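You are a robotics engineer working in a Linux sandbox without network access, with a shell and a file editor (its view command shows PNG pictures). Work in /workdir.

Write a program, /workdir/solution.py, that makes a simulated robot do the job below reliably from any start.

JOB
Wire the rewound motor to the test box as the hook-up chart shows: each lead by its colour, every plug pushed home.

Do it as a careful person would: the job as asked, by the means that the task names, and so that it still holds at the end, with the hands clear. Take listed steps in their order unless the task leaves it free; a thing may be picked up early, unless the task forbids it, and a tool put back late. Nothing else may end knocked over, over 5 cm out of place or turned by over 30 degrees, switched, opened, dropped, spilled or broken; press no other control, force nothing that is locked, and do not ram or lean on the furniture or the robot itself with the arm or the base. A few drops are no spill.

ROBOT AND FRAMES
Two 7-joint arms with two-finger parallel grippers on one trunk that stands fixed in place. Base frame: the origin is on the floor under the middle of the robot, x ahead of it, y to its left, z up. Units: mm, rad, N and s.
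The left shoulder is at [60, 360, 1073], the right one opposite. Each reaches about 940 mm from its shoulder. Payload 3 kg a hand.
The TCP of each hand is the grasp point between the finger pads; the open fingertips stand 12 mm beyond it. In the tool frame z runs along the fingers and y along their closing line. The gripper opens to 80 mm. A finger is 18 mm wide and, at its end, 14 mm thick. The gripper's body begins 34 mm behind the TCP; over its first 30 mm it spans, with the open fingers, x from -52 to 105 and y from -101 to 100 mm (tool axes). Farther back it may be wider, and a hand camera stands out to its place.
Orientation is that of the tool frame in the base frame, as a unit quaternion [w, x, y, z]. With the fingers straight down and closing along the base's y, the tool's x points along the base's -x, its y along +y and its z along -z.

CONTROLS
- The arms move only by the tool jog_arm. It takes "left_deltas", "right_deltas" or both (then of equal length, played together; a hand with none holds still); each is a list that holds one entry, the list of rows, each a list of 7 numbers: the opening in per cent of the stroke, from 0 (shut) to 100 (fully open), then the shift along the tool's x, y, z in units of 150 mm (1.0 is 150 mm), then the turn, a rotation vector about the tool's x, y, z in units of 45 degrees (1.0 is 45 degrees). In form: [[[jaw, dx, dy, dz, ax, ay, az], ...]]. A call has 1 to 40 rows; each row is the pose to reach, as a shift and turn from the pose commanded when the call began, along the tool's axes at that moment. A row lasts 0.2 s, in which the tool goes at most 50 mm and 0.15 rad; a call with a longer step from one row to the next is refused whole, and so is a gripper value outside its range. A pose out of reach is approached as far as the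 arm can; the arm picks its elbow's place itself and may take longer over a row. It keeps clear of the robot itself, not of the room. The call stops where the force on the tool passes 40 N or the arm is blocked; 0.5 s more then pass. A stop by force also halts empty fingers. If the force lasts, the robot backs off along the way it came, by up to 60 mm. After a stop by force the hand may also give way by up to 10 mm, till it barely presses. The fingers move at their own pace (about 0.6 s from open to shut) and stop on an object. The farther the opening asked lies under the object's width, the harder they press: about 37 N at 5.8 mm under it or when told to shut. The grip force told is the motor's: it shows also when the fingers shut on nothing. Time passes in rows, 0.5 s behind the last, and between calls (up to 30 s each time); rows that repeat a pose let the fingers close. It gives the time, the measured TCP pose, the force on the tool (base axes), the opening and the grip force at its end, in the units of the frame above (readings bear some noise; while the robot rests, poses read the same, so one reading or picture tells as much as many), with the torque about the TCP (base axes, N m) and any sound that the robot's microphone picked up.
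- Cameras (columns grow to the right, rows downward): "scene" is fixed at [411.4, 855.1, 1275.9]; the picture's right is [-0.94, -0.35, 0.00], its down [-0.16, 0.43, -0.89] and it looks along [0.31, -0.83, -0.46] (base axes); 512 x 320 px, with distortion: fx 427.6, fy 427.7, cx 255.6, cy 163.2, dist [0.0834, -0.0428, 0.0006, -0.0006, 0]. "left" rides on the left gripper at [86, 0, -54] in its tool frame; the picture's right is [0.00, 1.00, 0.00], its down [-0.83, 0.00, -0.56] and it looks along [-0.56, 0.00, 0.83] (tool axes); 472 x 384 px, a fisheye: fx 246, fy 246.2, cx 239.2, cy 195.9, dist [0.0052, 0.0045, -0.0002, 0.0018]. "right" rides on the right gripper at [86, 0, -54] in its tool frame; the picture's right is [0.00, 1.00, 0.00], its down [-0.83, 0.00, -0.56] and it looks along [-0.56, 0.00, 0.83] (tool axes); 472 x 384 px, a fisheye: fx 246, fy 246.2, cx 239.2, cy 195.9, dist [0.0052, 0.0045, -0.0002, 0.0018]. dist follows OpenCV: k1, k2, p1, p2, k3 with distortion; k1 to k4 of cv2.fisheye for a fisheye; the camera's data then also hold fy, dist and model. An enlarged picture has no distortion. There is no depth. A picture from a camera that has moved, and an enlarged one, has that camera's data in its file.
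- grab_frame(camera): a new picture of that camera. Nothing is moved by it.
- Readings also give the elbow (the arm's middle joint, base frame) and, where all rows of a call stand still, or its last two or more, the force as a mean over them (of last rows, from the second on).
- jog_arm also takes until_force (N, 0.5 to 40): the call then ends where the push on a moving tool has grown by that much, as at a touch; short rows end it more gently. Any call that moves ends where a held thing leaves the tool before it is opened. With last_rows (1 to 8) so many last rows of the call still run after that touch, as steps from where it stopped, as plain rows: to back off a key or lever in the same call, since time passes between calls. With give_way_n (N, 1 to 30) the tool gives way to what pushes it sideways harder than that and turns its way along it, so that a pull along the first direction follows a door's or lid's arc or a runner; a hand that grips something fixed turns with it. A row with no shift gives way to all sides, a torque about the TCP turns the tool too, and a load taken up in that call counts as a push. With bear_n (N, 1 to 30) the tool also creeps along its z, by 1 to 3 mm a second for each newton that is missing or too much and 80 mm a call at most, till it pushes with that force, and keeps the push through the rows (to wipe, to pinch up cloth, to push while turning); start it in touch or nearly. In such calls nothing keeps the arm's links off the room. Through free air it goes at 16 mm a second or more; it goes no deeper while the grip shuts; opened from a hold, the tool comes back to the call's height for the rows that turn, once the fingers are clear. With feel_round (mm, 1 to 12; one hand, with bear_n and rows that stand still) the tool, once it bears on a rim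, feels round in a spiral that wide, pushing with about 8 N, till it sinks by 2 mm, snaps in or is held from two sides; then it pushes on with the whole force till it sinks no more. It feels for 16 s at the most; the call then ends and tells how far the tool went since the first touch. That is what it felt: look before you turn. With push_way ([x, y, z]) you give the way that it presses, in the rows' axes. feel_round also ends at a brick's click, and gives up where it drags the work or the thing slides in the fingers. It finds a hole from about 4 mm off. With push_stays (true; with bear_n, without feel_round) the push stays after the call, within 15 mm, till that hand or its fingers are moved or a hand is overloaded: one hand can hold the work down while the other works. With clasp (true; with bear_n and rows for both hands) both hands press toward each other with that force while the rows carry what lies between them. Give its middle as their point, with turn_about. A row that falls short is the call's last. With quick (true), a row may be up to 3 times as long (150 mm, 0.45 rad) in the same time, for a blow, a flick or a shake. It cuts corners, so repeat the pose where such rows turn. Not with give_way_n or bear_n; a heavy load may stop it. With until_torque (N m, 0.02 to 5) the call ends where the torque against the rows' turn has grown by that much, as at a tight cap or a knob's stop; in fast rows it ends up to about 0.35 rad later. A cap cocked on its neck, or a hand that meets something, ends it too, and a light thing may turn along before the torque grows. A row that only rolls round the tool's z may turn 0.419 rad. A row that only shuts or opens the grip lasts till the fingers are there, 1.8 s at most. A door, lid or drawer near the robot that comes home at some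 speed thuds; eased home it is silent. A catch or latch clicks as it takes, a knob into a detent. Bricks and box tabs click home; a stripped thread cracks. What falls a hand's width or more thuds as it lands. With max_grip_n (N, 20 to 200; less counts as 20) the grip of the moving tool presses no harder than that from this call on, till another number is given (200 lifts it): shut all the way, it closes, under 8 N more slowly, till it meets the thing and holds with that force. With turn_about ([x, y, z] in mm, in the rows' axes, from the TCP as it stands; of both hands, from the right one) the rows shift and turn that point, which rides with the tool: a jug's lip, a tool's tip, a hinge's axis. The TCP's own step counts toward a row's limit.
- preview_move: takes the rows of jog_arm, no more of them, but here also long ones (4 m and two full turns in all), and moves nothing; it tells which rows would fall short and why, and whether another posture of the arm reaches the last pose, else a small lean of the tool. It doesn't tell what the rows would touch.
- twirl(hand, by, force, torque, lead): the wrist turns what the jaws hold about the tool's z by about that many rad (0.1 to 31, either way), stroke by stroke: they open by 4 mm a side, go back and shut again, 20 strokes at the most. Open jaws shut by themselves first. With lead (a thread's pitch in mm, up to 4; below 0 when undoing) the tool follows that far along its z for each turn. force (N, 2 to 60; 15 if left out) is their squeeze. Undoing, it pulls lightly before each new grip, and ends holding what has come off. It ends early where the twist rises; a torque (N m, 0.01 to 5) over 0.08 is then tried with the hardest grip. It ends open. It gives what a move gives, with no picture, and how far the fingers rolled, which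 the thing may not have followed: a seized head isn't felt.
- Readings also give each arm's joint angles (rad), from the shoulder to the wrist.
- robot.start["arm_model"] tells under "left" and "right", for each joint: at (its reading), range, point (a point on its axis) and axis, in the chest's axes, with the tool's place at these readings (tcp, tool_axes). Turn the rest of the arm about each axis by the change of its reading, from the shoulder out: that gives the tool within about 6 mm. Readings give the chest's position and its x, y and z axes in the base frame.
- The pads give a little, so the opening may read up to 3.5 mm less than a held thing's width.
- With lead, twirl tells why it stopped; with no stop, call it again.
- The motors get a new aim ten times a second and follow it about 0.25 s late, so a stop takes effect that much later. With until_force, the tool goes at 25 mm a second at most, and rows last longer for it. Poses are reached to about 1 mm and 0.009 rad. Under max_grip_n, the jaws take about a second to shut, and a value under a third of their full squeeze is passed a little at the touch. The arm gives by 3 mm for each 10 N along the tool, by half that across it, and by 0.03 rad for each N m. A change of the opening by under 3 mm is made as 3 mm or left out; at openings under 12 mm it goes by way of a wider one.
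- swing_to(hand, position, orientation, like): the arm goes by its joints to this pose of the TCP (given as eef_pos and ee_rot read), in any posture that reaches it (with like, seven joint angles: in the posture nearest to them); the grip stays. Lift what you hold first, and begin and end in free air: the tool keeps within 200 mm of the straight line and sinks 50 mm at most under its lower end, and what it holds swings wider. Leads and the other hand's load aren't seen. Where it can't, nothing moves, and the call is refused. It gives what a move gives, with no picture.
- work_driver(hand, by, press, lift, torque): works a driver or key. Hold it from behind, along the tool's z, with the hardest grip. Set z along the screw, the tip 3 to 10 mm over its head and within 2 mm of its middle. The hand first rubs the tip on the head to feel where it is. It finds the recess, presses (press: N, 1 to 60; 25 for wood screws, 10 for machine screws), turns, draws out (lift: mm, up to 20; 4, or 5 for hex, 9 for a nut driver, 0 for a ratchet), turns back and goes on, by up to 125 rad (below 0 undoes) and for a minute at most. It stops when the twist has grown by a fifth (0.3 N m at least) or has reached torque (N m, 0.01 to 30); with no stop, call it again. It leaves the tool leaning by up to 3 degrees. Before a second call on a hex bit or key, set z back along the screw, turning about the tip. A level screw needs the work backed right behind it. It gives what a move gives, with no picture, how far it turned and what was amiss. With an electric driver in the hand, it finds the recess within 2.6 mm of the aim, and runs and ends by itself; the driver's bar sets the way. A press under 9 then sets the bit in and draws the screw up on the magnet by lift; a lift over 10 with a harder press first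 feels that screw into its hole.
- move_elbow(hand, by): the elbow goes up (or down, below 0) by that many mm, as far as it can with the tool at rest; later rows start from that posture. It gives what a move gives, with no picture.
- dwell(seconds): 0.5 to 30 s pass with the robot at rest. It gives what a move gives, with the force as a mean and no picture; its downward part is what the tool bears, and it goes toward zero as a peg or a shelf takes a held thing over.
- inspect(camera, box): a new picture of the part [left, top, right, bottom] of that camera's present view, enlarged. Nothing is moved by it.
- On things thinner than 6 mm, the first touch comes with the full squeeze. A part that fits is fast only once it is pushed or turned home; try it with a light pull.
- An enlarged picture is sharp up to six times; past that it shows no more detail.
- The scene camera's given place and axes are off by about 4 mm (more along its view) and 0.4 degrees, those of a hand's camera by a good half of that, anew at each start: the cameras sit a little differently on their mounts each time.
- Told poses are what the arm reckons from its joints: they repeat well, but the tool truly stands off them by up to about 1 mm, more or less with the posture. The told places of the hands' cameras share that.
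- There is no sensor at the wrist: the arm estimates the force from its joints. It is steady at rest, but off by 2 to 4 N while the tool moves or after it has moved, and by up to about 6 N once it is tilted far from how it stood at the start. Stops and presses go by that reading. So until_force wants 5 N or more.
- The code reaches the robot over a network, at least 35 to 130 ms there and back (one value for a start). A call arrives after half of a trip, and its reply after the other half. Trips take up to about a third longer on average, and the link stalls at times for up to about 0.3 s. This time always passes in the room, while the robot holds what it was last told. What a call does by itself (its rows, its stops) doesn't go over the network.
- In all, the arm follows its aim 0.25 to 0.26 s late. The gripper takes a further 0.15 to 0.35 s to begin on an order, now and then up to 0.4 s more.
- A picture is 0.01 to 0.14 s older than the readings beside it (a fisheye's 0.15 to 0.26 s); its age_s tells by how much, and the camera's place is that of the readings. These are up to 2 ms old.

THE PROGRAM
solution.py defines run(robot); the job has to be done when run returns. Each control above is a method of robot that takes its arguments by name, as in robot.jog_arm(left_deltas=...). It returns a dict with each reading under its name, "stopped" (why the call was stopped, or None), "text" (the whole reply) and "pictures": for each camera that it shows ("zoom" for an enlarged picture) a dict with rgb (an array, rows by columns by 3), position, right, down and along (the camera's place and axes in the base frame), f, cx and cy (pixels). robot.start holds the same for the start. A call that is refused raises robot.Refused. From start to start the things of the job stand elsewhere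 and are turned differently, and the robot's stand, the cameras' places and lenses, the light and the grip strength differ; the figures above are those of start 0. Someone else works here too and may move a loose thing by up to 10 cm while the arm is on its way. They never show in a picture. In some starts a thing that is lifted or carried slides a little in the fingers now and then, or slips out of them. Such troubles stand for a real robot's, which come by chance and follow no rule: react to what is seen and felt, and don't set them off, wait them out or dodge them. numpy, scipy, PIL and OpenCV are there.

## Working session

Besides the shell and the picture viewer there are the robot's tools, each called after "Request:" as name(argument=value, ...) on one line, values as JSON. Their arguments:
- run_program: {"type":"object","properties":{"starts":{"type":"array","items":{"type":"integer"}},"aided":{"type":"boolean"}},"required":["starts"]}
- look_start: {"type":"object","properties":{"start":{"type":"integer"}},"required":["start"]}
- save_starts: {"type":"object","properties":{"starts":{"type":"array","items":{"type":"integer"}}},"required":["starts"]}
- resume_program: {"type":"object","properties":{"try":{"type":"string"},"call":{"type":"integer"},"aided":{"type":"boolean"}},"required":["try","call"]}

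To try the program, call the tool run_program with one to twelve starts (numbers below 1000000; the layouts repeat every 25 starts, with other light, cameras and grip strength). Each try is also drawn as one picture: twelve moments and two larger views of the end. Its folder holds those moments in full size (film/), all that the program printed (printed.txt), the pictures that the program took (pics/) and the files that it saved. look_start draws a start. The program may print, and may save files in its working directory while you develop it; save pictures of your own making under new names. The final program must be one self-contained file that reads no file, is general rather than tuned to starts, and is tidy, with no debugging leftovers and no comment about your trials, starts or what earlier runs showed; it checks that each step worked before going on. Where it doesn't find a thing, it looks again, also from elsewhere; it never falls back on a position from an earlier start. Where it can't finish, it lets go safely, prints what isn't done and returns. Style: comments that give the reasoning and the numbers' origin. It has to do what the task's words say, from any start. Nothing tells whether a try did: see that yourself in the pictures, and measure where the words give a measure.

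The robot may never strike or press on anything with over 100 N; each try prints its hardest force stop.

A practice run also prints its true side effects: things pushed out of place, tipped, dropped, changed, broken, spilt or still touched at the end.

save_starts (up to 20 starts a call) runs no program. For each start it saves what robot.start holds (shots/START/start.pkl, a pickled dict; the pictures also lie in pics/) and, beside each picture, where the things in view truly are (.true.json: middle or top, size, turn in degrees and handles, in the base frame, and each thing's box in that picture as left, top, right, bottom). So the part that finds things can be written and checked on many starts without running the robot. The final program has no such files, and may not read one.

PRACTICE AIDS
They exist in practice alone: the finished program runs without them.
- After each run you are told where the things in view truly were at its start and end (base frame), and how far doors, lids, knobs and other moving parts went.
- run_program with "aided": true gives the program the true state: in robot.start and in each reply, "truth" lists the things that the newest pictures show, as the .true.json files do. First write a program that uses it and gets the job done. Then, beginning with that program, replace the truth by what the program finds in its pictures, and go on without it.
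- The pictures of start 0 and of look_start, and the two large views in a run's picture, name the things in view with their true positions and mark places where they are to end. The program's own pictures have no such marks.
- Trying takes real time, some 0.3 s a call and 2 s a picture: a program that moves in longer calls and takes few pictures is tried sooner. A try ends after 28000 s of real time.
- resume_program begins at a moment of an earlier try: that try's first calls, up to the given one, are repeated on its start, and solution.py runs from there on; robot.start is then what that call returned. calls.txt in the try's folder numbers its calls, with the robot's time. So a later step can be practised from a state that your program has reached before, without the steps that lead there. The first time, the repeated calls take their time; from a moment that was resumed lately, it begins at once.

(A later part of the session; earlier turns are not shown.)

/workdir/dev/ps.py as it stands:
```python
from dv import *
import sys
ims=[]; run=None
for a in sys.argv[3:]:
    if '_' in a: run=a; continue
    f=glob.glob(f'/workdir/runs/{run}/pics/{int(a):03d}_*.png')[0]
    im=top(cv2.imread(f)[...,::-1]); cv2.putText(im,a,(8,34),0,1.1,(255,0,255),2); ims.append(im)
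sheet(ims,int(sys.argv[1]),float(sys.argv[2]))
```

```bash
cd /workdir/dev; cat src/g_insert.py; sed -n 244,268p src/h_job.py; cat src/z_run.py
```

```text
# ---------------------------------------------------------------- from the fingers into a socket

# Where to try (along the view, across it). A pin finds its hole from 0.8 mm off, and the
# pictures leave more doubt along the view.
POKE_STEP = 1.15
POKES = [(POKE_STEP * k, 0) for k in (0, -1, 1, -2, 2, -3, -4, 3)] + [(-0.6, 1), (0.6, -1), (-0.6, -1), (0.6, 1)]
GIVE = 0.62         # mm that the outstretched arm and the pads yield for each newton
# Pushes, as force and sway. Push fits take up to about 25 N, and the pads begin to slide at 28.
PUSHES = [(14, 0), (18, 0), (20, 1), (22, 2), (24, 3), (26, 4), (26, 5), (27, 3), (27, 4)]
SHOULDER_PUSHES = [(16, 2), (20, 4), (24, 4), (27, 3), (30, 3)]
PULLS = [(-12, 0), (-17, 1), (-21, 2), (-25, 3), (-28, 4)]


def socket_name(row, col):
    return f"{('test', 'motor')[row]} socket {col + 1}"


class Plugging:
    """A hand that holds a plug, and the socket that the plug belongs in."""

    def __init__(self, hand, row, col, lean, tip, axis):
        self.hand, self.bench = hand, hand.bench
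        self.row, self.col, self.socket = row, col, hand.bench.socket(row, col)
        self.lean, self.side = lean, np.cross(Z, lean)
        # Pushed up, the arm yields outward too, by a fifth as much, and would tilt the plug; each push leans against that.
        self.way = 0.2 * unit(level(hand.kin.shoulder - self.socket)) - Z
        self.tip, self.axis = tip, axis         # of the plug, in the tool frame
        self.hole, self.rest_force = self.socket, hand.force
        self.last_pose, self.home = None, False

    def pin(self):
        return self.hand.p + self.hand.R @ self.tip

    def depth(self):
        return self.hole[2] - self.pin()[2]

    def attitude(self):
        """The tool frame for the way in. Two degrees off upright, the leaning grip's camera clears the test box."""
        return turn(self.side, -2 * (self.row == MOTOR)) @ upright(self.axis, self.lean)

    def rel(self, p):  #DBG
        return np.array([p @ self.lean, p @ self.side, p[2]])  #DBG

    def free_height(self, start, end, R):
        """The lowest height, from that of `end` up, at which the pin can go level from `start` to `end`."""
        way = end + np.linspace(0, 1, 12)[:, None] * level(start - end)
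        for rise in (0, 8, 16, 30, 45, 60):
            if all(fits(self.bench, at - R @ self.tip, R, 12, 3) and self.bench.clearance(at) > 6 for at in way + rise * Z):
                break
        return end[2] + rise

    def glide(self, target, R, hold=0):
        """Takes the pin's tip level to a place, over whatever stands between."""
        hand = self.hand
        start = hand.aim + hand.aim_R @ self.tip
        z = self.free_height(start, target, R)
        for at in (level(start) + max(z, start[2]) * Z, level(target) + z * Z, target):
            p = at - R @ self.tip
            if norm(p - hand.aim) > 0.1 and not hand.line(p, R, hold=hold * (norm(at - target) < 0.1)):
                raise Trouble("the hand was stopped on its way to the socket")

    def glimpse(self):
        if not on_body(self.hand):
            raise Trouble("the plug has slipped in the fingers")
        return self.hand.look(box_round(np.array([self.tip + 8 * self.axis, self.tip - 60 * self.axis]), 12))

    def see_plug(self, tilt):
        """Measures how the plug sits in the fingers, against three backgrounds; it may have turned by about `tilt`."""
        start, R = self.pin(), self.attitude()
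        views = [self.glimpse()]
        for back, way in ((7, 1), (14, -1)):
            self.glide(start + back * self.lean + 5 * way * self.side, turn(Z, 5 * way) @ R)
            views.append(self.glimpse())
        # The camera sits about 2.5 mm off on its mount, and lengthwise the pick adds as much.
        self.tip, self.axis = measure_held(views, self.tip, self.axis, (3.5, 1.2, 2.5, tilt, 1.0))
        if self.attitude()[2, 2] > 0.12:        # with the fingers pointing up by 7 degrees, the wrist nears the table
            raise Trouble("the plug sits too far aslant in the fingers")

    def see_hole(self, R):
        """The socket as the camera that sees the plug sees it, so that the camera's own errors cancel.

        Gives its middle and the camera's place.
        """
        # Under a square grip the plug itself hides the hole from lower down.
        over = self.socket + (14 if self.row == MOTOR else 28) * Z
        looks = []
        for aside, up in ((0, 0), (14, 6), (-14, 6), (0, 24)):      # a cable may hang in the way
            self.glide(over + aside * self.side + up * Z, R, hold=2)
            view = self.hand.zoom(self.socket, 39)
            looks.append((*measure_socket(view, self.socket), view.eye))
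            log("   socket", self.rel(looks[-1][0] - self.socket), "clear", looks[-1][1])  #DBG
            if looks[-1][1] > 0.5:
                break
        hole, clear, eye = max(looks, key=lambda look: look[1])
        if clear < 0.36:
            raise Trouble("something covers the socket")
        return hole, eye

    def locate_hole(self, side):
        """Finds the hole by sight, and the box's top by a touch on the given side of it."""
        hand, R = self.hand, self.attitude()
        hole, eye = self.see_hole(R)
        self.rest_force = hand.force
        # The picture gives the direction to the hole well, but not its distance. The pin, set
        # on the collar beside the hole, gives the height at which that direction meets the box.
        beside = level(hole + 4.5 * side * self.side) - R @ self.tip
        if not hand.line(beside + (hole[2] + 8) * Z, step=6):
            raise Trouble("the hand met something over the socket")
        if hand.line(beside + (hole[2] - 20) * Z, step=1, until_force=6):
            raise Trouble("the pin did not meet the box")
        before = self.pin()  #DBG
        # The touch may have pushed the plug back between the pads.
        self.tip, self.axis = measure_held([self.glimpse()], self.tip, self.axis, (2.0, 0.4, 0.5, 0.6, 0.5))
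        ray, rise = hole - eye, self.pin()[2] - hole[2]
        shift = level(ray) * rise / ray[2]
        # The collar's size in the picture tells its distance to 3 mm as well. The leaning
        # grip's flat view triples any error of the touch, so there the two are blended.
        self.hole = hole + rise * Z + unit(shift) * min(norm(shift), 3) * (0.7 if self.row == MOTOR else 1)
        # With the plug home, the fingers reach up to 15 mm below the TCP; the rest of the hand can be turned up.
        has_room = hand.p[2] - PIN - 15 > self.socket[2] and fits(self.bench, hand.p - 4 * Z, hand.R, 12, 0)
        self.sized = hole  #DBG
        log("   hole touch", self.rel(self.hole - hole), "tip moved", self.rel(self.pin() - before), "tilt", self.rel(R @ self.axis), "reach", hand.p[2] - self.socket[2])  #DBG
        hand.line(level(hand.aim) + (hand.p[2] + 4) * Z, R)
        if not has_room:
            raise Trouble("the plug has shifted so far in the fingers that the hand would meet a box")

    def find_hole(self):
        """Pokes till the pin sinks in; gives how far off that was along the view, or None.

        In a miss the arm yields the last 5.5 mm of the stroke, which is a push of 9 N.
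        """
        hand, R = self.hand, self.attitude()
        top = 0
        for deep, side in POKES:
            spot = self.hole + deep * self.lean + side * self.side - R @ self.tip
            stroke = [hand.aim - (spot[2] + 4 - hand.aim[2]) * self.way]
            stroke += [spot + down * self.way for down in (-4, -3, -2, -1, 0, 1, 2.5, 4, 5.5)]
            hand.rows([(p, R) for p in stroke], pressing=True)
            if hand.stopped:
                raise Trouble("the hand met something beside the socket")
            # Each miss may shift the plug a little in the pads, so a hit is told from the miss before.
            if self.depth() > top + 2.0:
                log("   poke", deep, side, self.rel(self.pin() - self.hole), self.rel(hand.force - self.rest_force))  #DBG
                return deep
            top = np.clip(self.depth(), 0, top + 0.4)
            log("    miss", self.rel(self.pin() - self.hole), self.rel(hand.force - self.rest_force))  #DBG
        return None

    def sink(self, off):
        """Slides the pin in as far as it goes freely, 10 mm, and turns the hand up round the plug to make room.

        In the leaning grip the camera would meet the test box. In the square one the palm would, if the plug has slid back;
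        or the counterweight, 80 mm behind the TCP, would meet the table if the fingers point upward.
        """
        hand = self.hand
        if self.row == MOTOR:
            angle = max(np.degrees(np.arccos(-hand.aim_R[2, 2])) - STEEP_ANGLE, 0)
        else:
            angle = 12 * (hand.p[2] + self.depth() - PIN - self.socket[2] < max(21, 18 + 80 * hand.aim_R[2, 2]))
        log("   steepen", angle)  #DBG
        pivot = (self.tip - 36 * self.axis) * (1, 0, 1)       # the middle of the pads' hold
        pads = hand.p + hand.R @ pivot
        stem = self.pin() - pads
        # A hole that was found more than one poke off tells of a tilted plug; the hand goes back to right it.
        back = (np.clip(off, -POKE_STEP, POKE_STEP) - off) * self.lean
        steps = [(turn(self.side, -part * angle), min(3 * part, 1) * back - down * Z)
                 for part, down in ((0.05, 1.5), (0.1, 3), (0.2, 4.5), (0.45, 4.5), (0.7, 4.5), (1, 4.5))]
        hand.rows([(pads + T @ (hand.aim - pads) + shift, T @ hand.aim_R) for T, shift in steps], pressing=True)
        # The hole has kept the plug upright.
        self.tip, self.axis = pivot + stem @ hand.R, unit(-Z @ hand.R * (1, 0, 1))

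    def press(self, stages, sound="snap"):
        """Pushes with each (force, sway) in turn; below 0 the force pulls.

        Gives how far the plug went in the two pushes up to the sound, or None if it was not heard.
        The snap comes 3 mm before the end, so the pushes go on while the plug does.
        """
        hand, since = self.hand, len(self.hand.heard)
        depths, leap = [self.depth()] * 2, None
        for force, sway in stages:
            move = GIVE * (force - (hand.force - self.rest_force)[2]) * self.way
            places = [hand.aim + move * s for s in np.linspace(0.2, 1, 5)]
            # A pin that stands a little aslant jams. Swayed to and fro it passes through upright, and goes on.
            places += [places[-1] + sway * (np.sin(a) * self.lean + 0.3 * np.sin(2 * a) * self.side)
                       for a in np.linspace(0, 2 * np.pi, 17)[1:] if sway]
            hand.rows([(p, hand.aim_R) for p in places], pressing=True)
            log("   press", force, sway, self.rel(self.pin() - self.hole), self.rel(hand.force - self.rest_force), hand.width)  #DBG
            depths.append(self.depth())
            # A pin that is not 6 mm in after a hard, swayed push stands beside the hole; more would tip the plug over.
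            # Past the pin's length it is the pads that slide, and the hand would come down on the bench.
            least, most = 6 if force > 21 else -4, PIN + 0.5 if force > 0 else np.inf
            at_end = leap is not None and depths[-1] < depths[-2] + 0.5
            if leap is None and sound in hand.heard[since:]:
                leap, most = depths[-1] - depths[-3], PIN + 3
            if at_end or hand.stopped or not least < depths[-1] < most:
                break
        return leap

    def pull(self):
        """Pulls the plug out of its catch; tells if it came."""
        hand, heard = self.hand, self.hand.heard
        popped = self.press(PULLS, "pop") is not None
        hand.heard = heard          # that pop was meant
        return on_body(hand) and (popped or self.depth() < 2)

    def sweep(self, way):
        """Strokes a cable off the socket with the pin; as far as there is room, for it springs most of the way back."""
        hand, R = self.hand, self.attitude()
        ends = []
        for length in (-12, 50):
            pins = self.hole + 2 * Z + np.linspace(0, length, 13)[:, None] * way
            free = [fits(self.bench, pin - R @ self.tip, R, 12, 1) and self.bench.to_seated(pin) > 10 for pin in pins[1:]]
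            ends.append(pins[np.cumprod(free).sum()] - R @ self.tip)
        log("   sweep", ends[0] + R @ self.tip - self.hole, ends[1] + R @ self.tip - self.hole)  #DBG
        hand.line(ends[0] + 14 * Z, R)
        for end in ends:
            hand.line(end, step=4, until_force=10)
        hand.line(hand.aim + 18 * Z)
        self.glide(self.hole + 20 * Z, R)

    def ease(self):
        self.hand.line(self.hand.p, step=5, hold=1, pressing=True)

    def stands_proud(self):
        """Takes the push off, and looks at the plug's foot."""
        self.ease()
        log("   SEAT", Hand.count + 1, self.row, self.col, *self.hole.round(2), self.depth())  #DBG
        return shows_gap(self.hand.zoom(self.hole + 3 * Z, 39), self.hole)

    def let_go(self):
        self.ease()         # or the arm would spring on as the fingers open
        self.hand.grip(20)

    def back_off(self):
        self.let_go()
        self.hand.line(self.hand.aim - 45 * self.hand.aim_R[:, 2], step=5, until_force=12)

    def press_on_shoulder(self):
        """For a fit that is tighter than the pads hold: they take the tail and bear on the body. Tells if it snapped."""
        hand = self.hand
        self.let_go()
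        R = hand.aim_R
        # The pads' lowest edge is set just over the body's rear face.
        low = np.array([9.0, 0, FINGERTIP]) if self.row == MOTOR else np.array([-9.0, 0, self.tip[2]])
        stem = level(hand.p + hand.R @ (self.tip * (1, 0, 1))) + self.hole[2] * Z
        hand.line(stem + (BODY_END + 1) * Z - R @ low, hold=1)
        hand.grip(7)
        if hand.line(hand.aim - (PIN + 4) * Z, step=1, until_force=6):
            return False
        hand.grip(0)
        self.tip = low + (-BODY_END * Z) @ R
        return self.press(SHOULDER_PUSHES) is not None

    def lift_out(self):
        hand = self.hand
        hand.line(level(hand.p) + (hand.p[2] + self.depth() + 16) * Z, step=2.5, pressing=True)
        self.bench.plugged[self.row, self.col] = not on_body(hand)

    def push_in(self):
        """Seeks the hole and pushes. Gives the plug's leap at the snap, or None if the pads slid before it came."""
        hand = self.hand
        # A tilt toward the camera hardly shows, so a large one is believed only once the hole has been missed.
        # The second plug's tail is often held up a little by its arching cable.
        for side, tilt in ((1, 1.5 if self.row == MOTOR else 2.8), (-1, 6)):
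            self.see_plug(tilt)
            self.locate_hole(side)
            off = self.find_hole()
            if off is not None:
                self.sink(off)
                leap = self.press(PUSHES)
                log("   DATA", hand.side, self.row, "sized", self.rel(self.pin() - self.sized), "touch", self.rel(self.pin() - self.hole), "leap", leap)  #DBG
                self.last_pose = hand.p + (self.depth() - PIN) * Z, hand.aim_R, self.tip, self.axis
                self.bench.plugged[self.row, self.col] = True
                if leap is not None or (self.depth() > PIN and not hand.stopped):
                    return leap
            self.lift_out()
        raise Trouble("the plug did not go into its socket")

    def run(self, attempt):
        """From near the socket into it; tells if the plug was left in.

        A free plug leaps its last 4 mm. One that stalls, creeps through the snap or stands proud may have a cable
        under its rim. That is stroked aside, each time another way. But a tight fit stalls and creeps too, and a
        cable that only lies in front looks like a gap; so one sign alone is not worth many attempts.
        """
        leap = self.push_in()
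        proud = leap is not None and self.stands_proud()
        crept = leap is None or leap < (4.0 if proud else 2.9)
        if proud or crept: log("! proud", proud, "crept", crept, "attempt", attempt)  #DBG
        again = attempt % 4 if leap is None else (proud and crept) or ((proud or crept) and attempt < 3)
        if again and self.pull():
            self.lift_out()
            outward = Y * np.sign(2.5 - self.col)
            self.sweep(unit((outward, outward - X, X, -outward, -X)[(attempt - 1) % 5]))
            return False
        if leap is None or again:       # a pull that failed may have loosened it
            self.home = (leap is not None or self.press_on_shoulder()) and not self.stands_proud()
        else:
            self.home = True
            if proud:
                print(f"The plug in {socket_name(self.row, self.col)} snapped in freely, but its foot was not seen to be down.")
        self.back_off()
        if not self.home:
            raise Trouble("the plug did not snap home")
        return True

    def undo(self):
        """Takes the plug in the socket as it was last held, and pulls it out."""
        hand = self.hand
        p, R, self.tip, self.axis = self.last_pose
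        hand.rise(self.bench.table + TAUT_HEIGHT)
        hand.grip(0)        # open fingers would come down astride a cable
        hand.travel(p - 45 * R[:, 2], R, LOOP_HEIGHT)
        hand.grip(20)
        hand.line(p + 2 * R[:, 2], step=4, until_force=10)
        self.rest_force = hand.force
        hand.grip(0)
        self.tip = (self.hole - PIN * Z - hand.p) @ hand.R
        if not (on_body(hand) and self.pull()):
            self.back_off()
            raise Trouble("the plug would not come out again")
        self.bench.plugged[self.row, self.col] = self.home = False
    def pick(self, hand, plug, grip, firmly=False):
        """Takes a loose plug. Gives its tip and axis in the tool frame."""
        floor = self.bench.floor(plug.middle)
        p, R = grip.pose(plug, floor)
        log("   pick", hand.side, plug, grip)  #DBG
        self.misses.append((plug.middle, R))        # it counts as one till the whole step has worked
        self.make_room(hand)
        hand.jaw = grip.opening
        hand.travel(p + 50 * Z, R, 200, grip.roll)
        for k in range(3):      # close up, the aim is set right; and someone may have moved the plug meanwhile
            seen = refit_plug(hand.zoom([plug.at(-15), plug.at(75)], 15), plug, floor)
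            log("   close", seen)  #DBG
            if seen.score < (0.45 if k else 0.6):
                raise Trouble(f"the {plug.colour} plug is not where it was seen")
            moved, plug = norm(seen.middle - plug.middle), seen
            p, R = grip.pose(plug, floor)
            hand.line(p + 14 * Z, R, step=5, hold=1, until_force=12)
            if moved < 3 and k > 0:
                break
        # The fingertips go down onto the table. The force is only an estimate, so one stop may be a false one.
        for _ in range(2):
            if hand.line(p - 1.5 * Z, R, step=2, until_force=8) or hand.p[2] < p[2] + 1:
                break
        if hand.p[2] > p[2] + (2.5 if firmly else 6):
            raise Trouble(f"something lies under the fingers beside the {plug.colour} plug")


def run(robot):
    job = Job(robot)
    for _ in range(3):      # each round takes up what the one before has left undone
        try:
            if not job.last_seen:
                job.survey()
            job.wire()
            if job.check():
                break
        except Exception as trouble:        # whatever it is, the hands are to end empty and clear
            print(f"The work was held up: {trouble}.")
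            import traceback; traceback.print_exc()  #DBG
            job.clear_hands()
    job.clear_hands()
    job.report()
    log('DONE', job.bench.plugged.sum(), job.bench.plugged.astype(int).tolist(), job.left.time, job.right.time)  #DBG
```

```bash
cd /workdir/dev; python3 ps.py 5 0.62 082_start17 517 543 557 562 603 627 650 704 760 765 773 778 783 818 823
```

```text
(no output)
```

View /workdir/dev/m1.png

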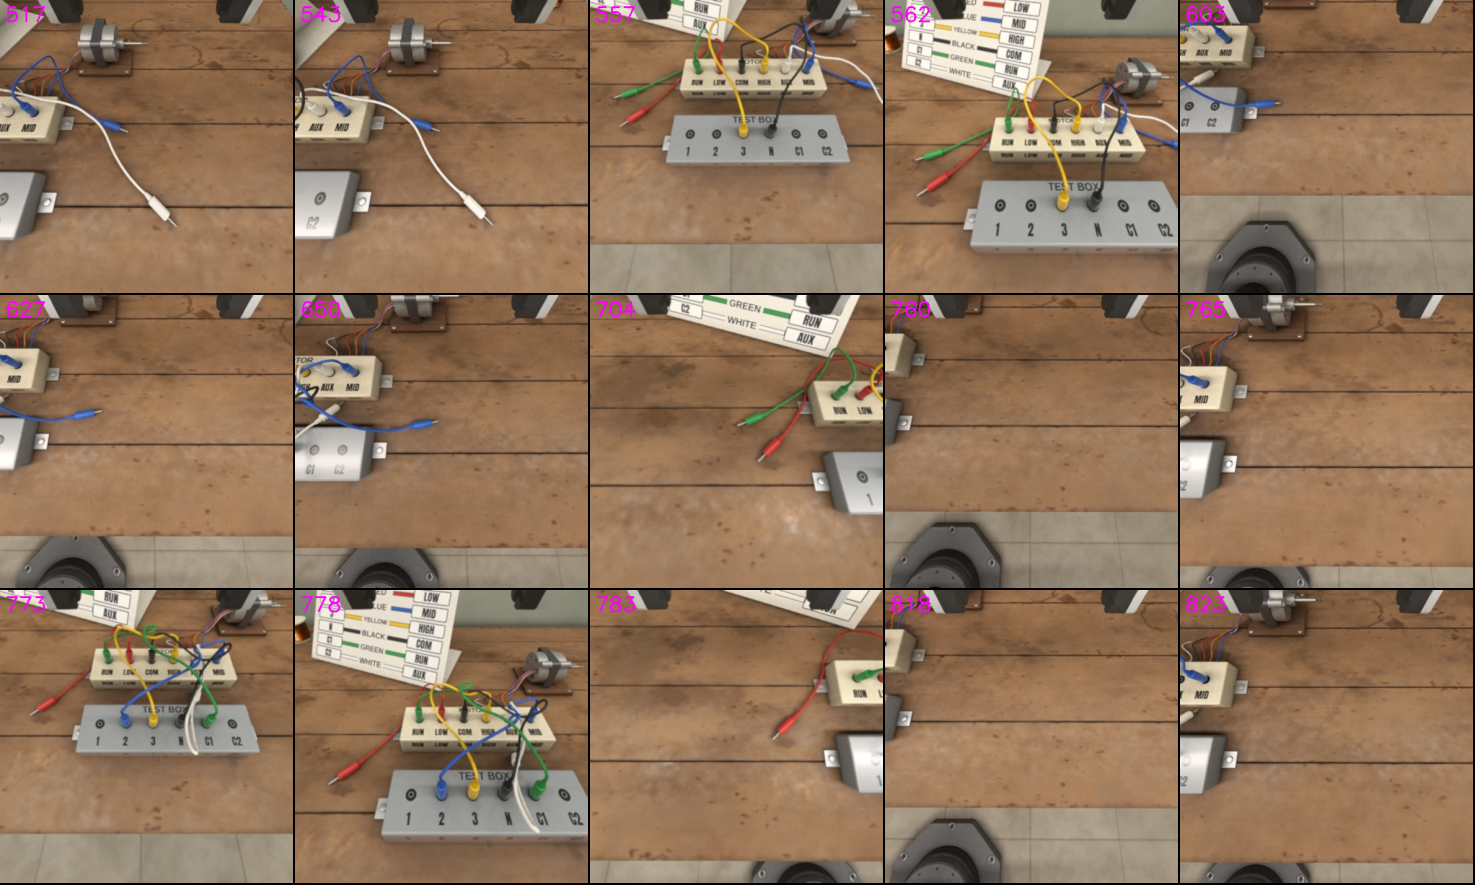

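```bash
cd /workdir/dev; cat dv.py lib.py build.py; cat src/c_bench.py | sed -n 1,144p
```

```text
from lib import *
import glob
def rd(run):
    return sorted(glob.glob(f'/workdir/runs/{run}*'))
def V(d,n):
    if not d.startswith('/'): d=rd(d)[0]
    o=pickle.load(open(f'{d}/v{n:03d}.pkl','rb')); v=View(o['pic'],o['p'],o['R'],o['width']); v.side=o['side']; bb=o.get('bench')
    if bb: v.bench=Bench(bb[0],np.degrees(np.arctan2(bb[1][1,0],bb[1][0,0]))); v.bench.plugged=bb[2]
    v.name=f'v{n:03d}'; return v
def top(im): return np.ascontiguousarray(im[::-1,::-1])
def sheet(ims,cols,scale=1,path='/workdir/dev/m1.png'):
    ims=[np.clip(i*255,0,255).astype(np.uint8) if i.dtype!=np.uint8 else i for i in ims]
    ims=[np.dstack([i]*3) if i.ndim==2 else i for i in ims]
    ims=[cv2.resize(i,None,fx=scale,fy=scale,interpolation=cv2.INTER_AREA) for i in ims]
    h=max(i.shape[0] for i in ims)+2; w=max(i.shape[1] for i in ims)+2; rows=(len(ims)+cols-1)//cols
    out=np.zeros((rows*h,cols*w,3),np.uint8)
    for k,i in enumerate(ims): out[k//cols*h:k//cols*h+i.shape[0],k%cols*w:k%cols*w+i.shape[1]]=i
    cv2.imwrite(path,out[...,::-1])
import json
def truth(layout):
    seen={}
    for f in glob.glob(f'/workdir/shots/{layout}/pics/*.true.json'):
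        for t in json.load(open(f))['things']:
            if t['name'].endswith('plug'): seen[tuple(t['centre'])]=t['name'].split()[0]
    return [(c,np.array(p)) for p,c in seen.items()]
def draw_held(v,tip,axis,scale=2):
    eye=(v.eye-v.p)@v.R; toward=unit((eye-tip)-axis*((eye-tip)@axis)); w=np.cross(axis,toward)
    im=cv2.resize(v.rgb,None,fx=scale,fy=scale,interpolation=cv2.INTER_CUBIC)
    im=(255*(im/255.)**0.7).astype(np.uint8)
    for part,c in zip(outline((tip-eye)@axis,(eye-tip)@toward),((255,0,0),(0,255,0))):
        P=tip-part[:,:1]*axis+part[:,1:2]*w+part[:,2:3]*toward
        for u in (v.project(v.p+P@v.R.T)+0.5)*scale-0.5: cv2.circle(im,(int(round(u[0])),int(round(u[1]))),1,c,-1)
    return im
"""Wires the motor's terminal box to the test box with six coloured leads, as the hook-up chart shows.

The hand cameras read the chart, and find the twelve sockets and the loose plugs. Of each lead, one plug is taken off
the table, carried so that the other comes to lie in the open, and pushed into the motor's box; then the other goes
into the test box. A plug counts as home once it is heard to snap, and the sockets are looked over at the end.
Whenever a step fails, what is held is put down, and the work goes on from a fresh look.

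Units are mm, N and degrees (rad for joints and rotation vectors), in the base frame unless told otherwise.
The sizes of the boxes, the motor and the plugs are as measured in pictures; where they are is found each time.
"""
from contextlib import suppress
from functools import partial
from itertools import combinations

import cv2
import numpy as np
from scipy import ndimage
from scipy.optimize import linear_sum_assignment
from scipy.spatial.transform import Rotation
import pickle, time  #DBG
np.set_printoptions(precision=2, suppress=True, linewidth=200)  #DBG

X, Y, Z = np.eye(3)


# ---------------------------------------------------------------- geometry

def norm(v):
    return np.linalg.norm(v, axis=-1)


def unit(v):
    v = np.asarray(v, float)
    return v / (norm(v)[..., None] + 1e-12)


def level(v):
    """The horizontal part of a vector."""
    return np.asarray(v, float) * (1, 1, 0)


def heading(degrees):
    a = np.radians(degrees)
    return np.stack([np.cos(a), np.sin(a), np.zeros_like(a)], -1)


def turn(axis, degrees):
    return Rotation.from_rotvec(unit(axis) * np.radians(degrees)).as_matrix()


def rotvec(R):
    return Rotation.from_matrix(R).as_rotvec()


def frame(z, x):
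    """The tool frame whose fingers point along z, with the camera on the side of x."""
    z = unit(z)
    x = unit(x - z * (x @ z))
    return np.column_stack([x, np.cross(z, x), z])


def ramp(value, zero, one):
    return np.clip((value - zero) / (one - zero), 0, 1)


# ---------------------------------------------------------------- the hand's shape (tool frame)

# From the robot's description; the boxes round the hand's parts are sized from pictures of it.
CAMERA = np.array([86.0, 0, -54])
CAMERA_AXES = np.array([[0, 1, 0], [-0.83, 0, -0.56], [-0.56, 0, 0.83]])     # right, down, along
FINGERTIP = 12.5


def block(x, y, z):
    """Points on the surface of a box, 11 mm apart at most, so that no plug slips between them."""
    lines = [np.linspace(a, b, int(np.ceil(abs(b - a) / 11)) + 1) for a, b in (x, y, z)]
    points = np.stack(np.meshgrid(*lines, indexing="ij"), -1)
    shell = np.ones(points.shape[:3], bool)
    shell[1:-1, 1:-1, 1:-1] = False
    return points[shell]


FINGER = block((-9, 9), (0, 14), (-34, FINGERTIP))
FINGER[:, 1] *= 1 + 0.8 * ramp(FINGER[:, 2], 0, -25)        # 14 mm thick at its end, 25 at its root
RIGID_PARTS = [block((-21, 21), (-101, 101), (-56, -34)),                       # palm
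               block((-30, 30), (-101, 101), (-105, -67)),                      # body
               block((-42, 42), (-42, 42), (-160, -116)),                       # wrist
               block((-52, -28), (-18, 18), (-80, -44)),                        # the camera's counterweight
               block((30, 75), (-5, 5), (-88, -78)),                            # its bracket
               CAMERA + block((-14, 14), (-10, 12), (-23, 0)) @ CAMERA_AXES]    # the camera


def hand_parts(opening):
    """The two fingers, then the rest of the hand."""
    finger = FINGER + (0, opening / 2, 0)
    return [finger, finger * (1, -1, 1), *RIGID_PARTS]


# ---------------------------------------------------------------- pictures

# Colours as read from pictures, in the plane of log red/green and log blue/green, where grey lies at the origin.
WOOD = (0.25, -0.29)
# A lead's direction in that plane, and the strength of a pixel that is half lead and half background.
HUES = {"red": (-6, 0.45), "yellow": (-83, 0.64), "green": (-143, 0.28), "blue": (129, 0.24)}
COLOURS = (*HUES, "black", "white")


class View:
    """A picture of a hand camera (fisheye) or an enlarged part of it (pinhole)."""

    def __init__(self, pic, p, R, width):
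        self.p, self.R, self.width = p, R, width        # how its hand stood
        self.pic = pic  #DBG
        self.rgb = np.ascontiguousarray(pic["rgb"])
        self.eye = np.array(pic["position"], float)
        # The axes are told with few digits; the nearest true rotation is better than they are.
        u, _, vt = np.linalg.svd(np.array([pic["right"], pic["down"], pic["along"]], float))
        self.axes = u @ vt
        self.focal = np.array([pic["f"], pic.get("fy", pic["f"])])
        self.centre = np.array([pic["cx"], pic["cy"]])
        self.fisheye = pic["dist"] if pic.get("model") == "fisheye" else None
        self.tones, self.maps, self.bench = None, {}, None

    def project(self, points):
        c = (np.asarray(points, float) - self.eye) @ self.axes.T
        if self.fisheye is None:
            scale = 1 / np.maximum(c[..., 2], 1e-3)
        else:
            r = norm(c[..., :2]) + 1e-9
            t = np.arctan2(r, c[..., 2])
            scale = t * np.polyval([*self.fisheye[::-1], 1], t * t) / r
        return c[..., :2] * scale[..., None] * self.focal + self.centre

    def ray(self, pixel):
        a = (np.asarray(pixel, float) - self.centre) / self.focal
        if self.fisheye is None:
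            return unit(np.concatenate([a, np.ones_like(a[..., :1])], -1)) @ self.axes
        t = r = norm(a)[..., None] + 1e-9
        for _ in range(5):
            t = r / np.polyval([*self.fisheye[::-1], 1], t * t)
        return np.concatenate([np.sin(t) * a / r, np.cos(t)], -1) @ self.axes

    def on_plane(self, pixel, z):
        d = self.ray(pixel)
        return self.eye + d * (z - self.eye[2]) / np.minimum(d[..., 2:], -1e-3)

    def sample(self, image, points):
        """Values of an image of this view at points in space; 0 outside it."""
        return sample(image, self.project(points))

    def colours(self):
        """Log brightness and chroma (log red/green, log blue/green), freed of exposure and colour cast."""
        if self.tones is None:
            c = np.log(cv2.GaussianBlur(self.rgb.astype(np.float32), (0, 0), 0.7) + 8)      # 8 tames the grain in the dark
            light, chroma = c.mean(-1), c[..., [0, 2]] - c[..., [1]]
            # The bench's wood fills most of a picture that looks down, and serves as the reference;
            # the beige floor, which shows in front of the bench, is left out.
            pixels = np.stack(np.meshgrid(*(np.arange(0, n, 4) for n in light.shape[::-1])), -1)
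            on_bench = self.on_plane(pixels, self.bench.table)[..., 0] > self.bench.origin[0] - 130
            some, wood = chroma[::4, ::4][on_bench], np.array(WOOD)
            for reach in (0.25, 0.15, 0.1):
                near = some[norm(some - wood) < reach]
                wood = np.median(near, 0) if len(near) else wood
            # Brightness is taken against the wood close by, since the arm casts shadows.
            weight = (norm(chroma - wood) < 0.1).astype(np.float32) + 1e-4
            around = cv2.blur(light * weight, (91, 91)) / cv2.blur(weight, (91, 91))
            self.tones = np.dstack([light - around, chroma - wood + WOOD]).astype(np.float32)
        return self.tones

    def likeness(self, colour):
        """For each pixel, from 0 to 1, how well it fits a lead of this colour."""
        if colour not in self.maps:
            light, a, b = np.moveaxis(self.colours(), -1, 0)
            if colour in HUES:
                (cos, sin, _), half = heading(HUES[colour][0]), HUES[colour][1]
                fit = ramp(a * cos + b * sin - np.abs(b * cos - a * sin), half - 0.12, half + 0.12)
            else:       # black and white are greys, darker and lighter than the wood
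                shade = ramp(light, 0.15, -0.1) if colour == "black" else ramp(light, 0.12, 0.36)
                # Along the edge of a blue thing, blue and brown mix to grey.
                fit = ramp(np.hypot(a, b), 0.29, 0.17) * shade * (1 - cv2.dilate(self.likeness("blue"), np.ones((7, 7))))
                fit = fit * self.outside(self.bench.solids, 7)       # the boxes and the motor are grey too
            own = [self.p + part @ self.R.T for part in hand_parts(self.width)[:3]]
            self.maps[colour] = (fit * self.outside(own, 9)).astype(np.float32)
        return self.maps[colour]

    def softened(self, colour, distance):
        """The likeness blurred by about 1 mm at that distance, so that a fit has one top and no plateau."""
        key = colour, max(round(0.9 * self.focal[0] / distance), 1)
        if key not in self.maps:
            # Close up, the gloss on a plug is a stripe of another colour, up to 4 mm wide; it is filled in.
            whole = cv2.morphologyEx(self.likeness(colour), cv2.MORPH_CLOSE, np.ones((5 * key[1] - 4,) * 2))
            self.maps[key] = cv2.GaussianBlur(whole, (0, 0), key[1] - 0.3)
        return self.maps[key]

    def outside(self, solids, margin):
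        """1 outside the outlines of convex solids, each given as points."""
        mask = np.ones(self.rgb.shape[:2], np.uint8)
        for points in solids:
            points = points[unit(points - self.eye) @ self.axes[2] > 0.2]
            if len(points) > 2:
                cv2.fillConvexPoly(mask, cv2.convexHull(self.project(points).astype(np.int32)), 0)
        return cv2.erode(mask, np.ones((margin, margin)))


def sample(image, pixels):
    flat = pixels.reshape(-1, 2).astype(np.float32)
    # cv2.remap takes maps of under 32768 columns, so the list is folded.
    folded = np.resize(flat, (len(flat) // 4096 + 1, min(len(flat), 4096), 2))
    out = cv2.remap(image, folded, None, cv2.INTER_LINEAR)
    return out.reshape(-1, *image.shape[2:])[:len(flat)].reshape(pixels.shape[:-1] + image.shape[2:])


def grid(x0, x1, y0, y1, z, step):
    """Points of a horizontal plane, indexed [x, y]."""
    gx, gy = np.meshgrid(np.arange(x0, x1, step), np.arange(y0, y1, step), indexing="ij")
    return np.stack([gx, gy, np.full(gx.shape, float(z))], -1)


def log(*a):  #DBG
    with open("log.txt", "a") as f: say(*[round(x, 2) if isinstance(x, (float, np.floating)) else x for x in a], file=f)  #DBG
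say = print  #DBG
def print(*a, **k): say(*a, **k); log(*a)  #DBG


# ---------------------------------------------------------------- the arms

LOOP_HEIGHT = 170.0     # above the table: the cable of a lead that is plugged in stands no higher
TAUT_HEIGHT = 240.0     # by this height it is taut, if it hangs on a finger


class Trouble(Exception):
    """A step did not work; the job looks afresh and goes on from what it sees."""


class Lost(Trouble):
    """A lead was sought all over the table in vain; the others are seen to before it is sought again."""


class Kinematics:
    """Forward and inverse kinematics of one arm, from the model that the robot gives."""

    def __init__(self, start, side):
        model, chest = start["arm_model"][side], np.array(start["chest position"])
        self.zero, self.limits = np.array(model["at"]), np.array(model["range"])
        self.points, self.axes = np.array(model["point"]) + chest, unit(model["axis"])
        self.tcp, self.R = np.array(model["tcp"]) + chest, np.array(model["tool_axes"]).T
        self.shoulder = self.points[1]
        self.cross = [np.cross(np.eye(3), a) for a in self.axes]

    def forward(self, q):
        """TCP, tool frame, and each joint's point and axis, for a list of postures."""
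        R, t = np.tile(np.eye(3), (len(q), 1, 1)), np.zeros((len(q), 3))
        points, axes = [], []
        for i, K in enumerate(self.cross):
            points.append(R @ self.points[i] + t)
            axes.append(R @ self.axes[i])
            a = (q[:, i] - self.zero[i])[:, None, None]
            R = R @ (np.eye(3) + np.sin(a) * K + (1 - np.cos(a)) * (K @ K))
            t = points[-1] - R @ self.points[i]
        return R @ self.tcp + t, R @ self.R, np.stack(points, 1), np.stack(axes, 1)

    def inverse(self, p, R, seeds, rounds=50):
        """Damped least squares from each seed; gives the postures and which of them get there."""
        q = np.array(seeds, float)
        for _ in range(rounds):
            at, Rt, points, axes = self.forward(q)
            miss = np.hstack([(p - at) / 300, rotvec(R @ Rt.transpose(0, 2, 1))])       # 300 mm weigh as much as 1 rad
            Jt = np.concatenate([np.cross(axes, at[:, None] - points) / 300, axes], 2)
            step = (Jt @ np.linalg.solve(Jt.transpose(0, 2, 1) @ Jt + 2e-3 * np.eye(6), miss[..., None]))[..., 0]
            step *= np.minimum(1, 0.4 / (np.abs(step).max(1, keepdims=True) + 1e-9))
            q = np.clip(q + step, self.limits[:, 0] + 0.06, self.limits[:, 1] - 0.06)
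        return q, norm(miss) < 1e-3


class Hand:
    """One arm with its gripper and camera."""

    def __init__(self, robot, side):
        self.robot, self.side = robot, side
        self.sign = 1 if side == "left" else -1
        self.kin = Kinematics(robot.start, side)
< truncated lines 315-1807 >
...anted):
        """None of the plugs can be taken as it lies: one is moved, or else the whole lead."""
        for hand in self.nearest_first(plugs[0].middle) if plugs else ():
            choice = self.choose_grip(hand, plugs, ANY_GRIPS, views, 0.35)
            if choice and self.move(hand, *choice, taker, wanted):
                return
        if self.seated(colour, MOTOR):      # the first plug comes out again, and the lead is trailed another way
            log("   lay again", colour)  #DBG
            self.seat(self.pull_out(colour, MOTOR), colour)
        else:
            self.fetch_by_cable(colour)

    def advance(self, colour, finish):
        """One step with a lead; tells if it is done.

        Without `finish`, it is done when it is in the motor's box and its other plug lies ready to be taken.
        """
        if self.seated(colour, TEST) and not self.seated(colour, MOTOR):        # that end has come out: the lead is begun anew
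            self.draw_out(self.pull_out(colour, TEST).hand, colour, SQUARE)
        for row in (TEST, MOTOR):
            if self.seated(colour, row) and not self.home(colour, row):         # it had to be left standing in its socket
                hand = self.pull_out(colour, row).hand
                self.way_back[hand]()
        if self.seated(colour, TEST):
            return True
        row, wanted = (TEST, SQUARE) if self.seated(colour, MOTOR) else (MOTOR, LEANING)
        log("=====", colour, row, finish)  #DBG
        hand, lean = self.choose_hand(colour, row, wanted)
        views, plugs = self.search(colour, find_plugs, 0.74)
        # Two plugs that lie against each other share their misses.
        missed = {plug: sum(norm(at - plug.middle) < 25 for at, _ in self.misses) for plug in plugs}
        choice = self.choose_grip(hand, [plug for plug in plugs if missed[plug] < 2], wanted.variants(30), views, 0.13)
        if choice and row == TEST and not finish:
            log("   ready", hand.side, choice)  #DBG
            return True
        if choice:
            self.plug_in(hand, *choice, row, lean)
        else:
            self.make_handy(colour, [plug for plug in plugs if missed[plug] < 3], views, hand, wanted)
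        self.misses.clear()     # the leads lie differently now
        return self.seated(colour, TEST)

    # ------------------------------------------------------------ the whole job

    def work_on(self, colour, finish):
        for _ in range(7):
            try:
                if self.advance(colour, finish):
                    return
            except self.failures as trouble:
                print(f"With the {colour} lead, {trouble}.")
                self.recover()
                if isinstance(trouble, Lost):
                    return

    def wire(self):
        """From the middle outward, so that the hand never passes a seated plug's cable on its way in.

        A finished lead falls into a loop toward the side that it came from, and would cover the motor's
        outer sockets. So the four outer leads go into the motor's box first, and are finished from the top down.
        """
        leads = sorted(COLOURS, key=lambda colour: abs(self.columns[colour][MOTOR] - 2.4))
        for group in (leads[:2], leads[2:]):
            for colour in group:
                if not self.home(colour, MOTOR):
                    self.work_on(colour, finish=False)
            for colour in 2 * group[::-1]:      # a plug that lay against another is free at its second turn
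                self.work_on(colour, finish=True)

    def check(self):
        """Tells if each socket still holds its plug. The look is aslant: from above, a black plug is like a bare collar."""
        bench = self.bench
        views = self.scan(bench.origin + (80, 0, -BOX_HEIGHT), tilts=(-12,))
        bare = np.array([[[emptiness(view, bench.socket(row, col)) for col in range(6)] for row in (TEST, MOTOR)]
                         for view in views])
        log("check", bare[0].ravel(), bare[1].ravel(), [hand.heard.count("pop") for hand in self.hands])  #DBG
        # A cable may hide a collar in one picture. But a plug pops as it comes out; if none did, both must agree.
        popped = any("pop" in hand.heard for hand in self.hands)
        bench.plugged &= (bare.max(0) if popped else bare.min(0)) < 0.7
        return not self.missing()

    def clear_hands(self):
        """Puts down what is still held, and takes both hands away."""
        if self.bench is None:      # then they are still high up and empty
            return
        for step in (self.recover, lambda: self.park(self.left), lambda: self.park(self.right)):
            try:
                step()
            except self.failures as trouble:
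                print(f"As the hands were cleared, {trouble}.")

    def socket_name(self, colour, row):
        return socket_name(row, self.columns[colour][row])

    def missing(self):
        return [f"the {colour} lead in {self.socket_name(colour, row)}" for colour in COLOURS for row in (TEST, MOTOR)
                if not self.home(colour, row)]

    def report(self):
        if not self.columns:
            print("Not done: no lead is plugged in, since the boxes and the chart were not made out.")
        else:
            print("Not done: " + ", ".join(self.missing()) + "." if self.missing() else "All twelve plugs have snapped home.")


def run(robot):
    job = Job(robot)
    for _ in range(3):      # each round takes up what the one before has left undone
        try:
            if not job.last_seen:
                job.survey()
            job.wire()
            if job.check():
                break
        except Exception as trouble:        # whatever it is, the hands are to end empty and clear
            print(f"The work was held up: {trouble}.")
            import traceback; traceback.print_exc()  #DBG
            job.clear_hands()
    job.clear_hands()
    job.report()
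    log('DONE', job.bench.plugged.sum(), job.bench.plugged.astype(int).tolist(), job.left.time, job.right.time)  #DBG
import sys, glob, re
final = '--final' in sys.argv
parts = [a for a in sys.argv[1:] if not a.startswith('--')]
files = sorted(glob.glob('/workdir/dev/src/[a-y]_*.py')) + ['/workdir/dev/' + (parts[0] if parts else 'src/z_run.py')]
text = ''.join(open(f).read() for f in files)
open('/workdir/dev/lib.py', 'w').write(text)
if final:
    text = ''.join(l for l in text.splitlines(True) if not l.rstrip().endswith('#DBG'))
    text = re.sub(r'\n{4,}', '\n\n\n', text)
open('/workdir/solution.py', 'w').write(text)
compile(text, 'solution.py', 'exec')
print(len(text.splitlines()), 'lines')


# ---------------------------------------------------------------- the bench

PITCH, ROW_GAP = 40.0, 115.0        # between sockets, and between the two rows of six
SOCKET_RADIUS = 7.0                 # the dark collar round each hole
BOX_HEIGHT = 40.0
TEST, MOTOR = 0, 1                  # the near row and the far row
# Sockets in the bench's own axes, [row, column]; columns count from the robot's left.
SOCKETS = np.array([[[ROW_GAP * row, PITCH * (2.5 - column), 0] for column in range(6)] for row in (TEST, MOTOR)])


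def brightness(rgb):
    """Log brightness: its differences do not depend on the exposure."""
    return np.log(rgb.astype(np.float32).mean(-1) + 8)


def find_sockets(view, z):
    """Finds the grid of twelve dark discs near height z. Gives its origin, its yaw and how well it fits."""
    plane = grid(450, 950, -400, 300, z, 1.0)       # all of the bench where both arms could work
    image = view.sample(brightness(view.rgb), plane)
    r = norm(np.mgrid[-12:13, -12:13].T)
    disc = np.clip(r - SOCKET_RADIUS + 0.5, 0, 1).astype(np.float32)
    match = np.pad(cv2.matchTemplate(image, disc, cv2.TM_CCOEFF_NORMED), 12)
    slack = cv2.dilate(match, np.ones((3, 3)))
    best = (-1,)
    for yaw in range(-12, 13, 2):
        for scale in np.arange(0.86, 1.15, 0.02):       # the grid looks larger if it is higher than z
            offsets = np.rint(scale * SOCKETS.reshape(-1, 3) @ turn(Z, yaw).T)[:, :2].astype(int)
            total = sum(np.roll(slack, -o, (0, 1)) for o in offsets) / 12
            if total.max() > best[0]:
                best = total.max(), offsets + np.unravel_index(total.argmax(), total.shape)
    seen, fits = [], []
    for i, j in np.clip(best[1], 4, np.array(match.shape) - 5):
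        patch = match[i - 4:i + 5, j - 4:j + 5]
        peak = np.maximum(patch - 0.8 * patch.max(), 1e-6)
        seen.append(plane[i, j] + [*(np.array(ndimage.center_of_mass(peak)) - 4), 0])
        fits.append(patch.max())
    # As complex numbers, seen = origin + factor * model; the factor holds both yaw and scale.
    model, seen = (np.reshape(a, (-1, 3)) @ (1, 1j, 0) for a in (SOCKETS, seen))
    factor, origin = np.linalg.lstsq(np.column_stack([model, np.ones(12)]), seen, rcond=None)[0]
    log("grid", best[0], min(fits), abs(factor), np.abs(origin + factor * model - seen).max())  #DBG
    origin = view.eye + (np.array([origin.real, origin.imag, z]) - view.eye) / abs(factor)
    return origin, np.degrees(np.angle(factor)), min(fits)


def emptiness(view, socket):
    """Near 1 if a socket's collar is seen whole, 0.5 at most if a plug hides its far side."""
    away = np.degrees(np.arctan2(*(socket - view.eye)[1::-1]))
    arcs = heading(away + np.add.outer([0, 180], np.linspace(-40, 40, 9)))
    centres = socket + grid(-7, 7.1, -7, 7.1, 0, 1.0).reshape(-1, 1, 1, 3)
    # The box's top is light in every channel and the collar dark in every one; a coloured lead passes for neither.
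    outer, inner = (view.sample(brightness(channel(view.rgb, -1, keepdims=True)), centres + (SOCKET_RADIUS + way) * arcs)
                    for channel, way in ((np.min, 1.7), (np.max, -1.7)))
    # The collar is less than half as bright as the box's top, which makes a step of 0.8.
    return np.clip((outer - inner) / 0.8, -1, 1).mean(2).min(1).max()


def box_distance(points, low, high):
    d = np.maximum(np.subtract(low, points), np.subtract(points, high))
    return norm(np.maximum(d, 0)) + np.minimum(d.max(-1), 0)


class Bench:
    """Where the fixed things are, and which sockets hold a plug."""

    # Corners in the bench's axes (origin: the middle of the test row, on the box's top).
    BOXES = [((ROW_GAP * row - 38, -128, -40), (ROW_GAP * row + 30, 128, 0)) for row in (TEST, MOTOR)]
    TABS = [((ROW_GAP * row - 21, -152, -40), (ROW_GAP * row + 13, 152, -33)) for row in (TEST, MOTOR)]
    # The motor is bolted down behind its terminal box, its thin wires run in between.
    MOTOR_PARTS = [((210, -260, -40), (310, -140, -20)), ((208, -240, -40), (312, -155, 80)),
                   ((250, -300, -40), (270, -155, 35)), ((140, -170, -40), (270, -10, 0))]

    def __init__(self, origin, yaw):
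        self.origin, self.R = origin, turn(Z, yaw)
        self.table = origin[2] - BOX_HEIGHT
        self.plugged, self.leads = np.zeros((2, 6), bool), {}
        self.map = grid(*(origin[0] + np.array([-260, 460])), *(origin[1] + np.array([-700, 700])), self.table, 4.0)
        self.chart = np.full(self.map.shape[:2], 999, np.float32)       # distance to the chart's foot
        self.chart_foot = origin + (ROW_GAP + 160, 0, -BOX_HEIGHT)      # till it is seen: somewhere behind the boxes
        self.solids = [origin + block(*zip(low, high)) @ self.R.T for low, high in self.BOXES + self.MOTOR_PARTS[:3]]

    def socket(self, row, column):
        return self.origin + self.R @ SOCKETS[row, column]

    def local(self, points):
        return (points - self.origin) @ self.R

    def cell(self, image, points):
        """Values of an image laid out like self.map, under points."""
        ij = np.clip((points[..., :2] - self.map[0, 0, :2]) / 4.0, 0, np.array(image.shape) - 1)
        return sample(image, ij[..., ::-1])

    def floor(self, points):
        """Height of the table or the box under points."""
        flat = level(self.local(points)) - 10 * Z
        on_box = np.min([box_distance(flat, *box) for box in self.BOXES], 0) < 0
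        return self.table + BOX_HEIGHT * on_box

    def to_seated(self, points, skip=None):
        """Distance from points to the nearest plug that sits in a socket; it stands 40 mm high."""
        b, d = self.local(points), 999.0
        for row, column in np.argwhere(self.plugged):
            if (row, column) != skip:
                off = b - SOCKETS[row, column]
                d = np.minimum(d, np.hypot(norm(off[..., :2]), np.maximum(off[..., 2] - 40, 0)) - 6)
        return d

    def clearance(self, points, skip=None):
        """Distance from points to the nearest fixed thing above the table, or to a seated plug."""
        d = np.min([box_distance(self.local(points), *box) for box in self.BOXES + self.TABS + self.MOTOR_PARTS], 0)
        # The chart leans back by more than one in five.
        chart = self.cell(self.chart, points - 0.2 * (points[..., 2:] - self.table) * X)
        return np.minimum(np.minimum(d, chart), self.to_seated(points, skip))

    def note_leads(self, views):
        """Brings the map of where each lead lies up to date, as far as the pictures reach."""
        points = self.map + 4 * Z
        shown = np.min([view.sample(np.ones(view.rgb.shape[:2], np.float32), points) for view in views], 0) > 0.99
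        for colour in COLOURS:
            there = np.min([view.sample(cv2.dilate(view.likeness(colour), np.ones((3, 3))), points) for view in views], 0) > 0.6
            self.leads[colour] = np.where(shown, there, self.leads.get(colour, False))

    def free_room(self, points, colour):
        """Distance from points on the table to the leads of other colours."""
        taken = np.any([there for other, there in self.leads.items() if other != colour], 0)
        return self.cell(4 * ndimage.distance_transform_edt(~taken).astype(np.float32), points)

    def find_chart(self, views):
        """Marks the large white thing behind the boxes, and all that lies behind it, as taken."""
        taken = np.zeros(self.chart.shape, np.uint8)
        for view in views:
            white = (self.local(self.map)[..., 0] > ROW_GAP + 30) & (view.sample(view.likeness("white"), self.map) > 0.5)
            # Closing fills the print in, opening takes the white lead out.
            white = ndimage.binary_opening(ndimage.binary_closing(white, np.ones((3, 3))), np.ones((6, 6)))
            labels, count = ndimage.label(white)
            for label in range(1, count + 1):
                if (labels == label).sum() > 300:       # cells of 4 mm: more than 70 mm square
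                    taken[labels == label] = 1
        if taken.any():
            cv2.fillConvexPoly(taken, cv2.convexHull(cv2.findNonZero(taken)), 1)
            x, y, _ = self.map[taken > 0].T
            self.chart_foot = np.array([x.min(), y.mean(), self.table])
            self.chart = 4 * ndimage.distance_transform_edt(np.maximum.accumulate(taken, 0) == 0).astype(np.float32) - 6
```

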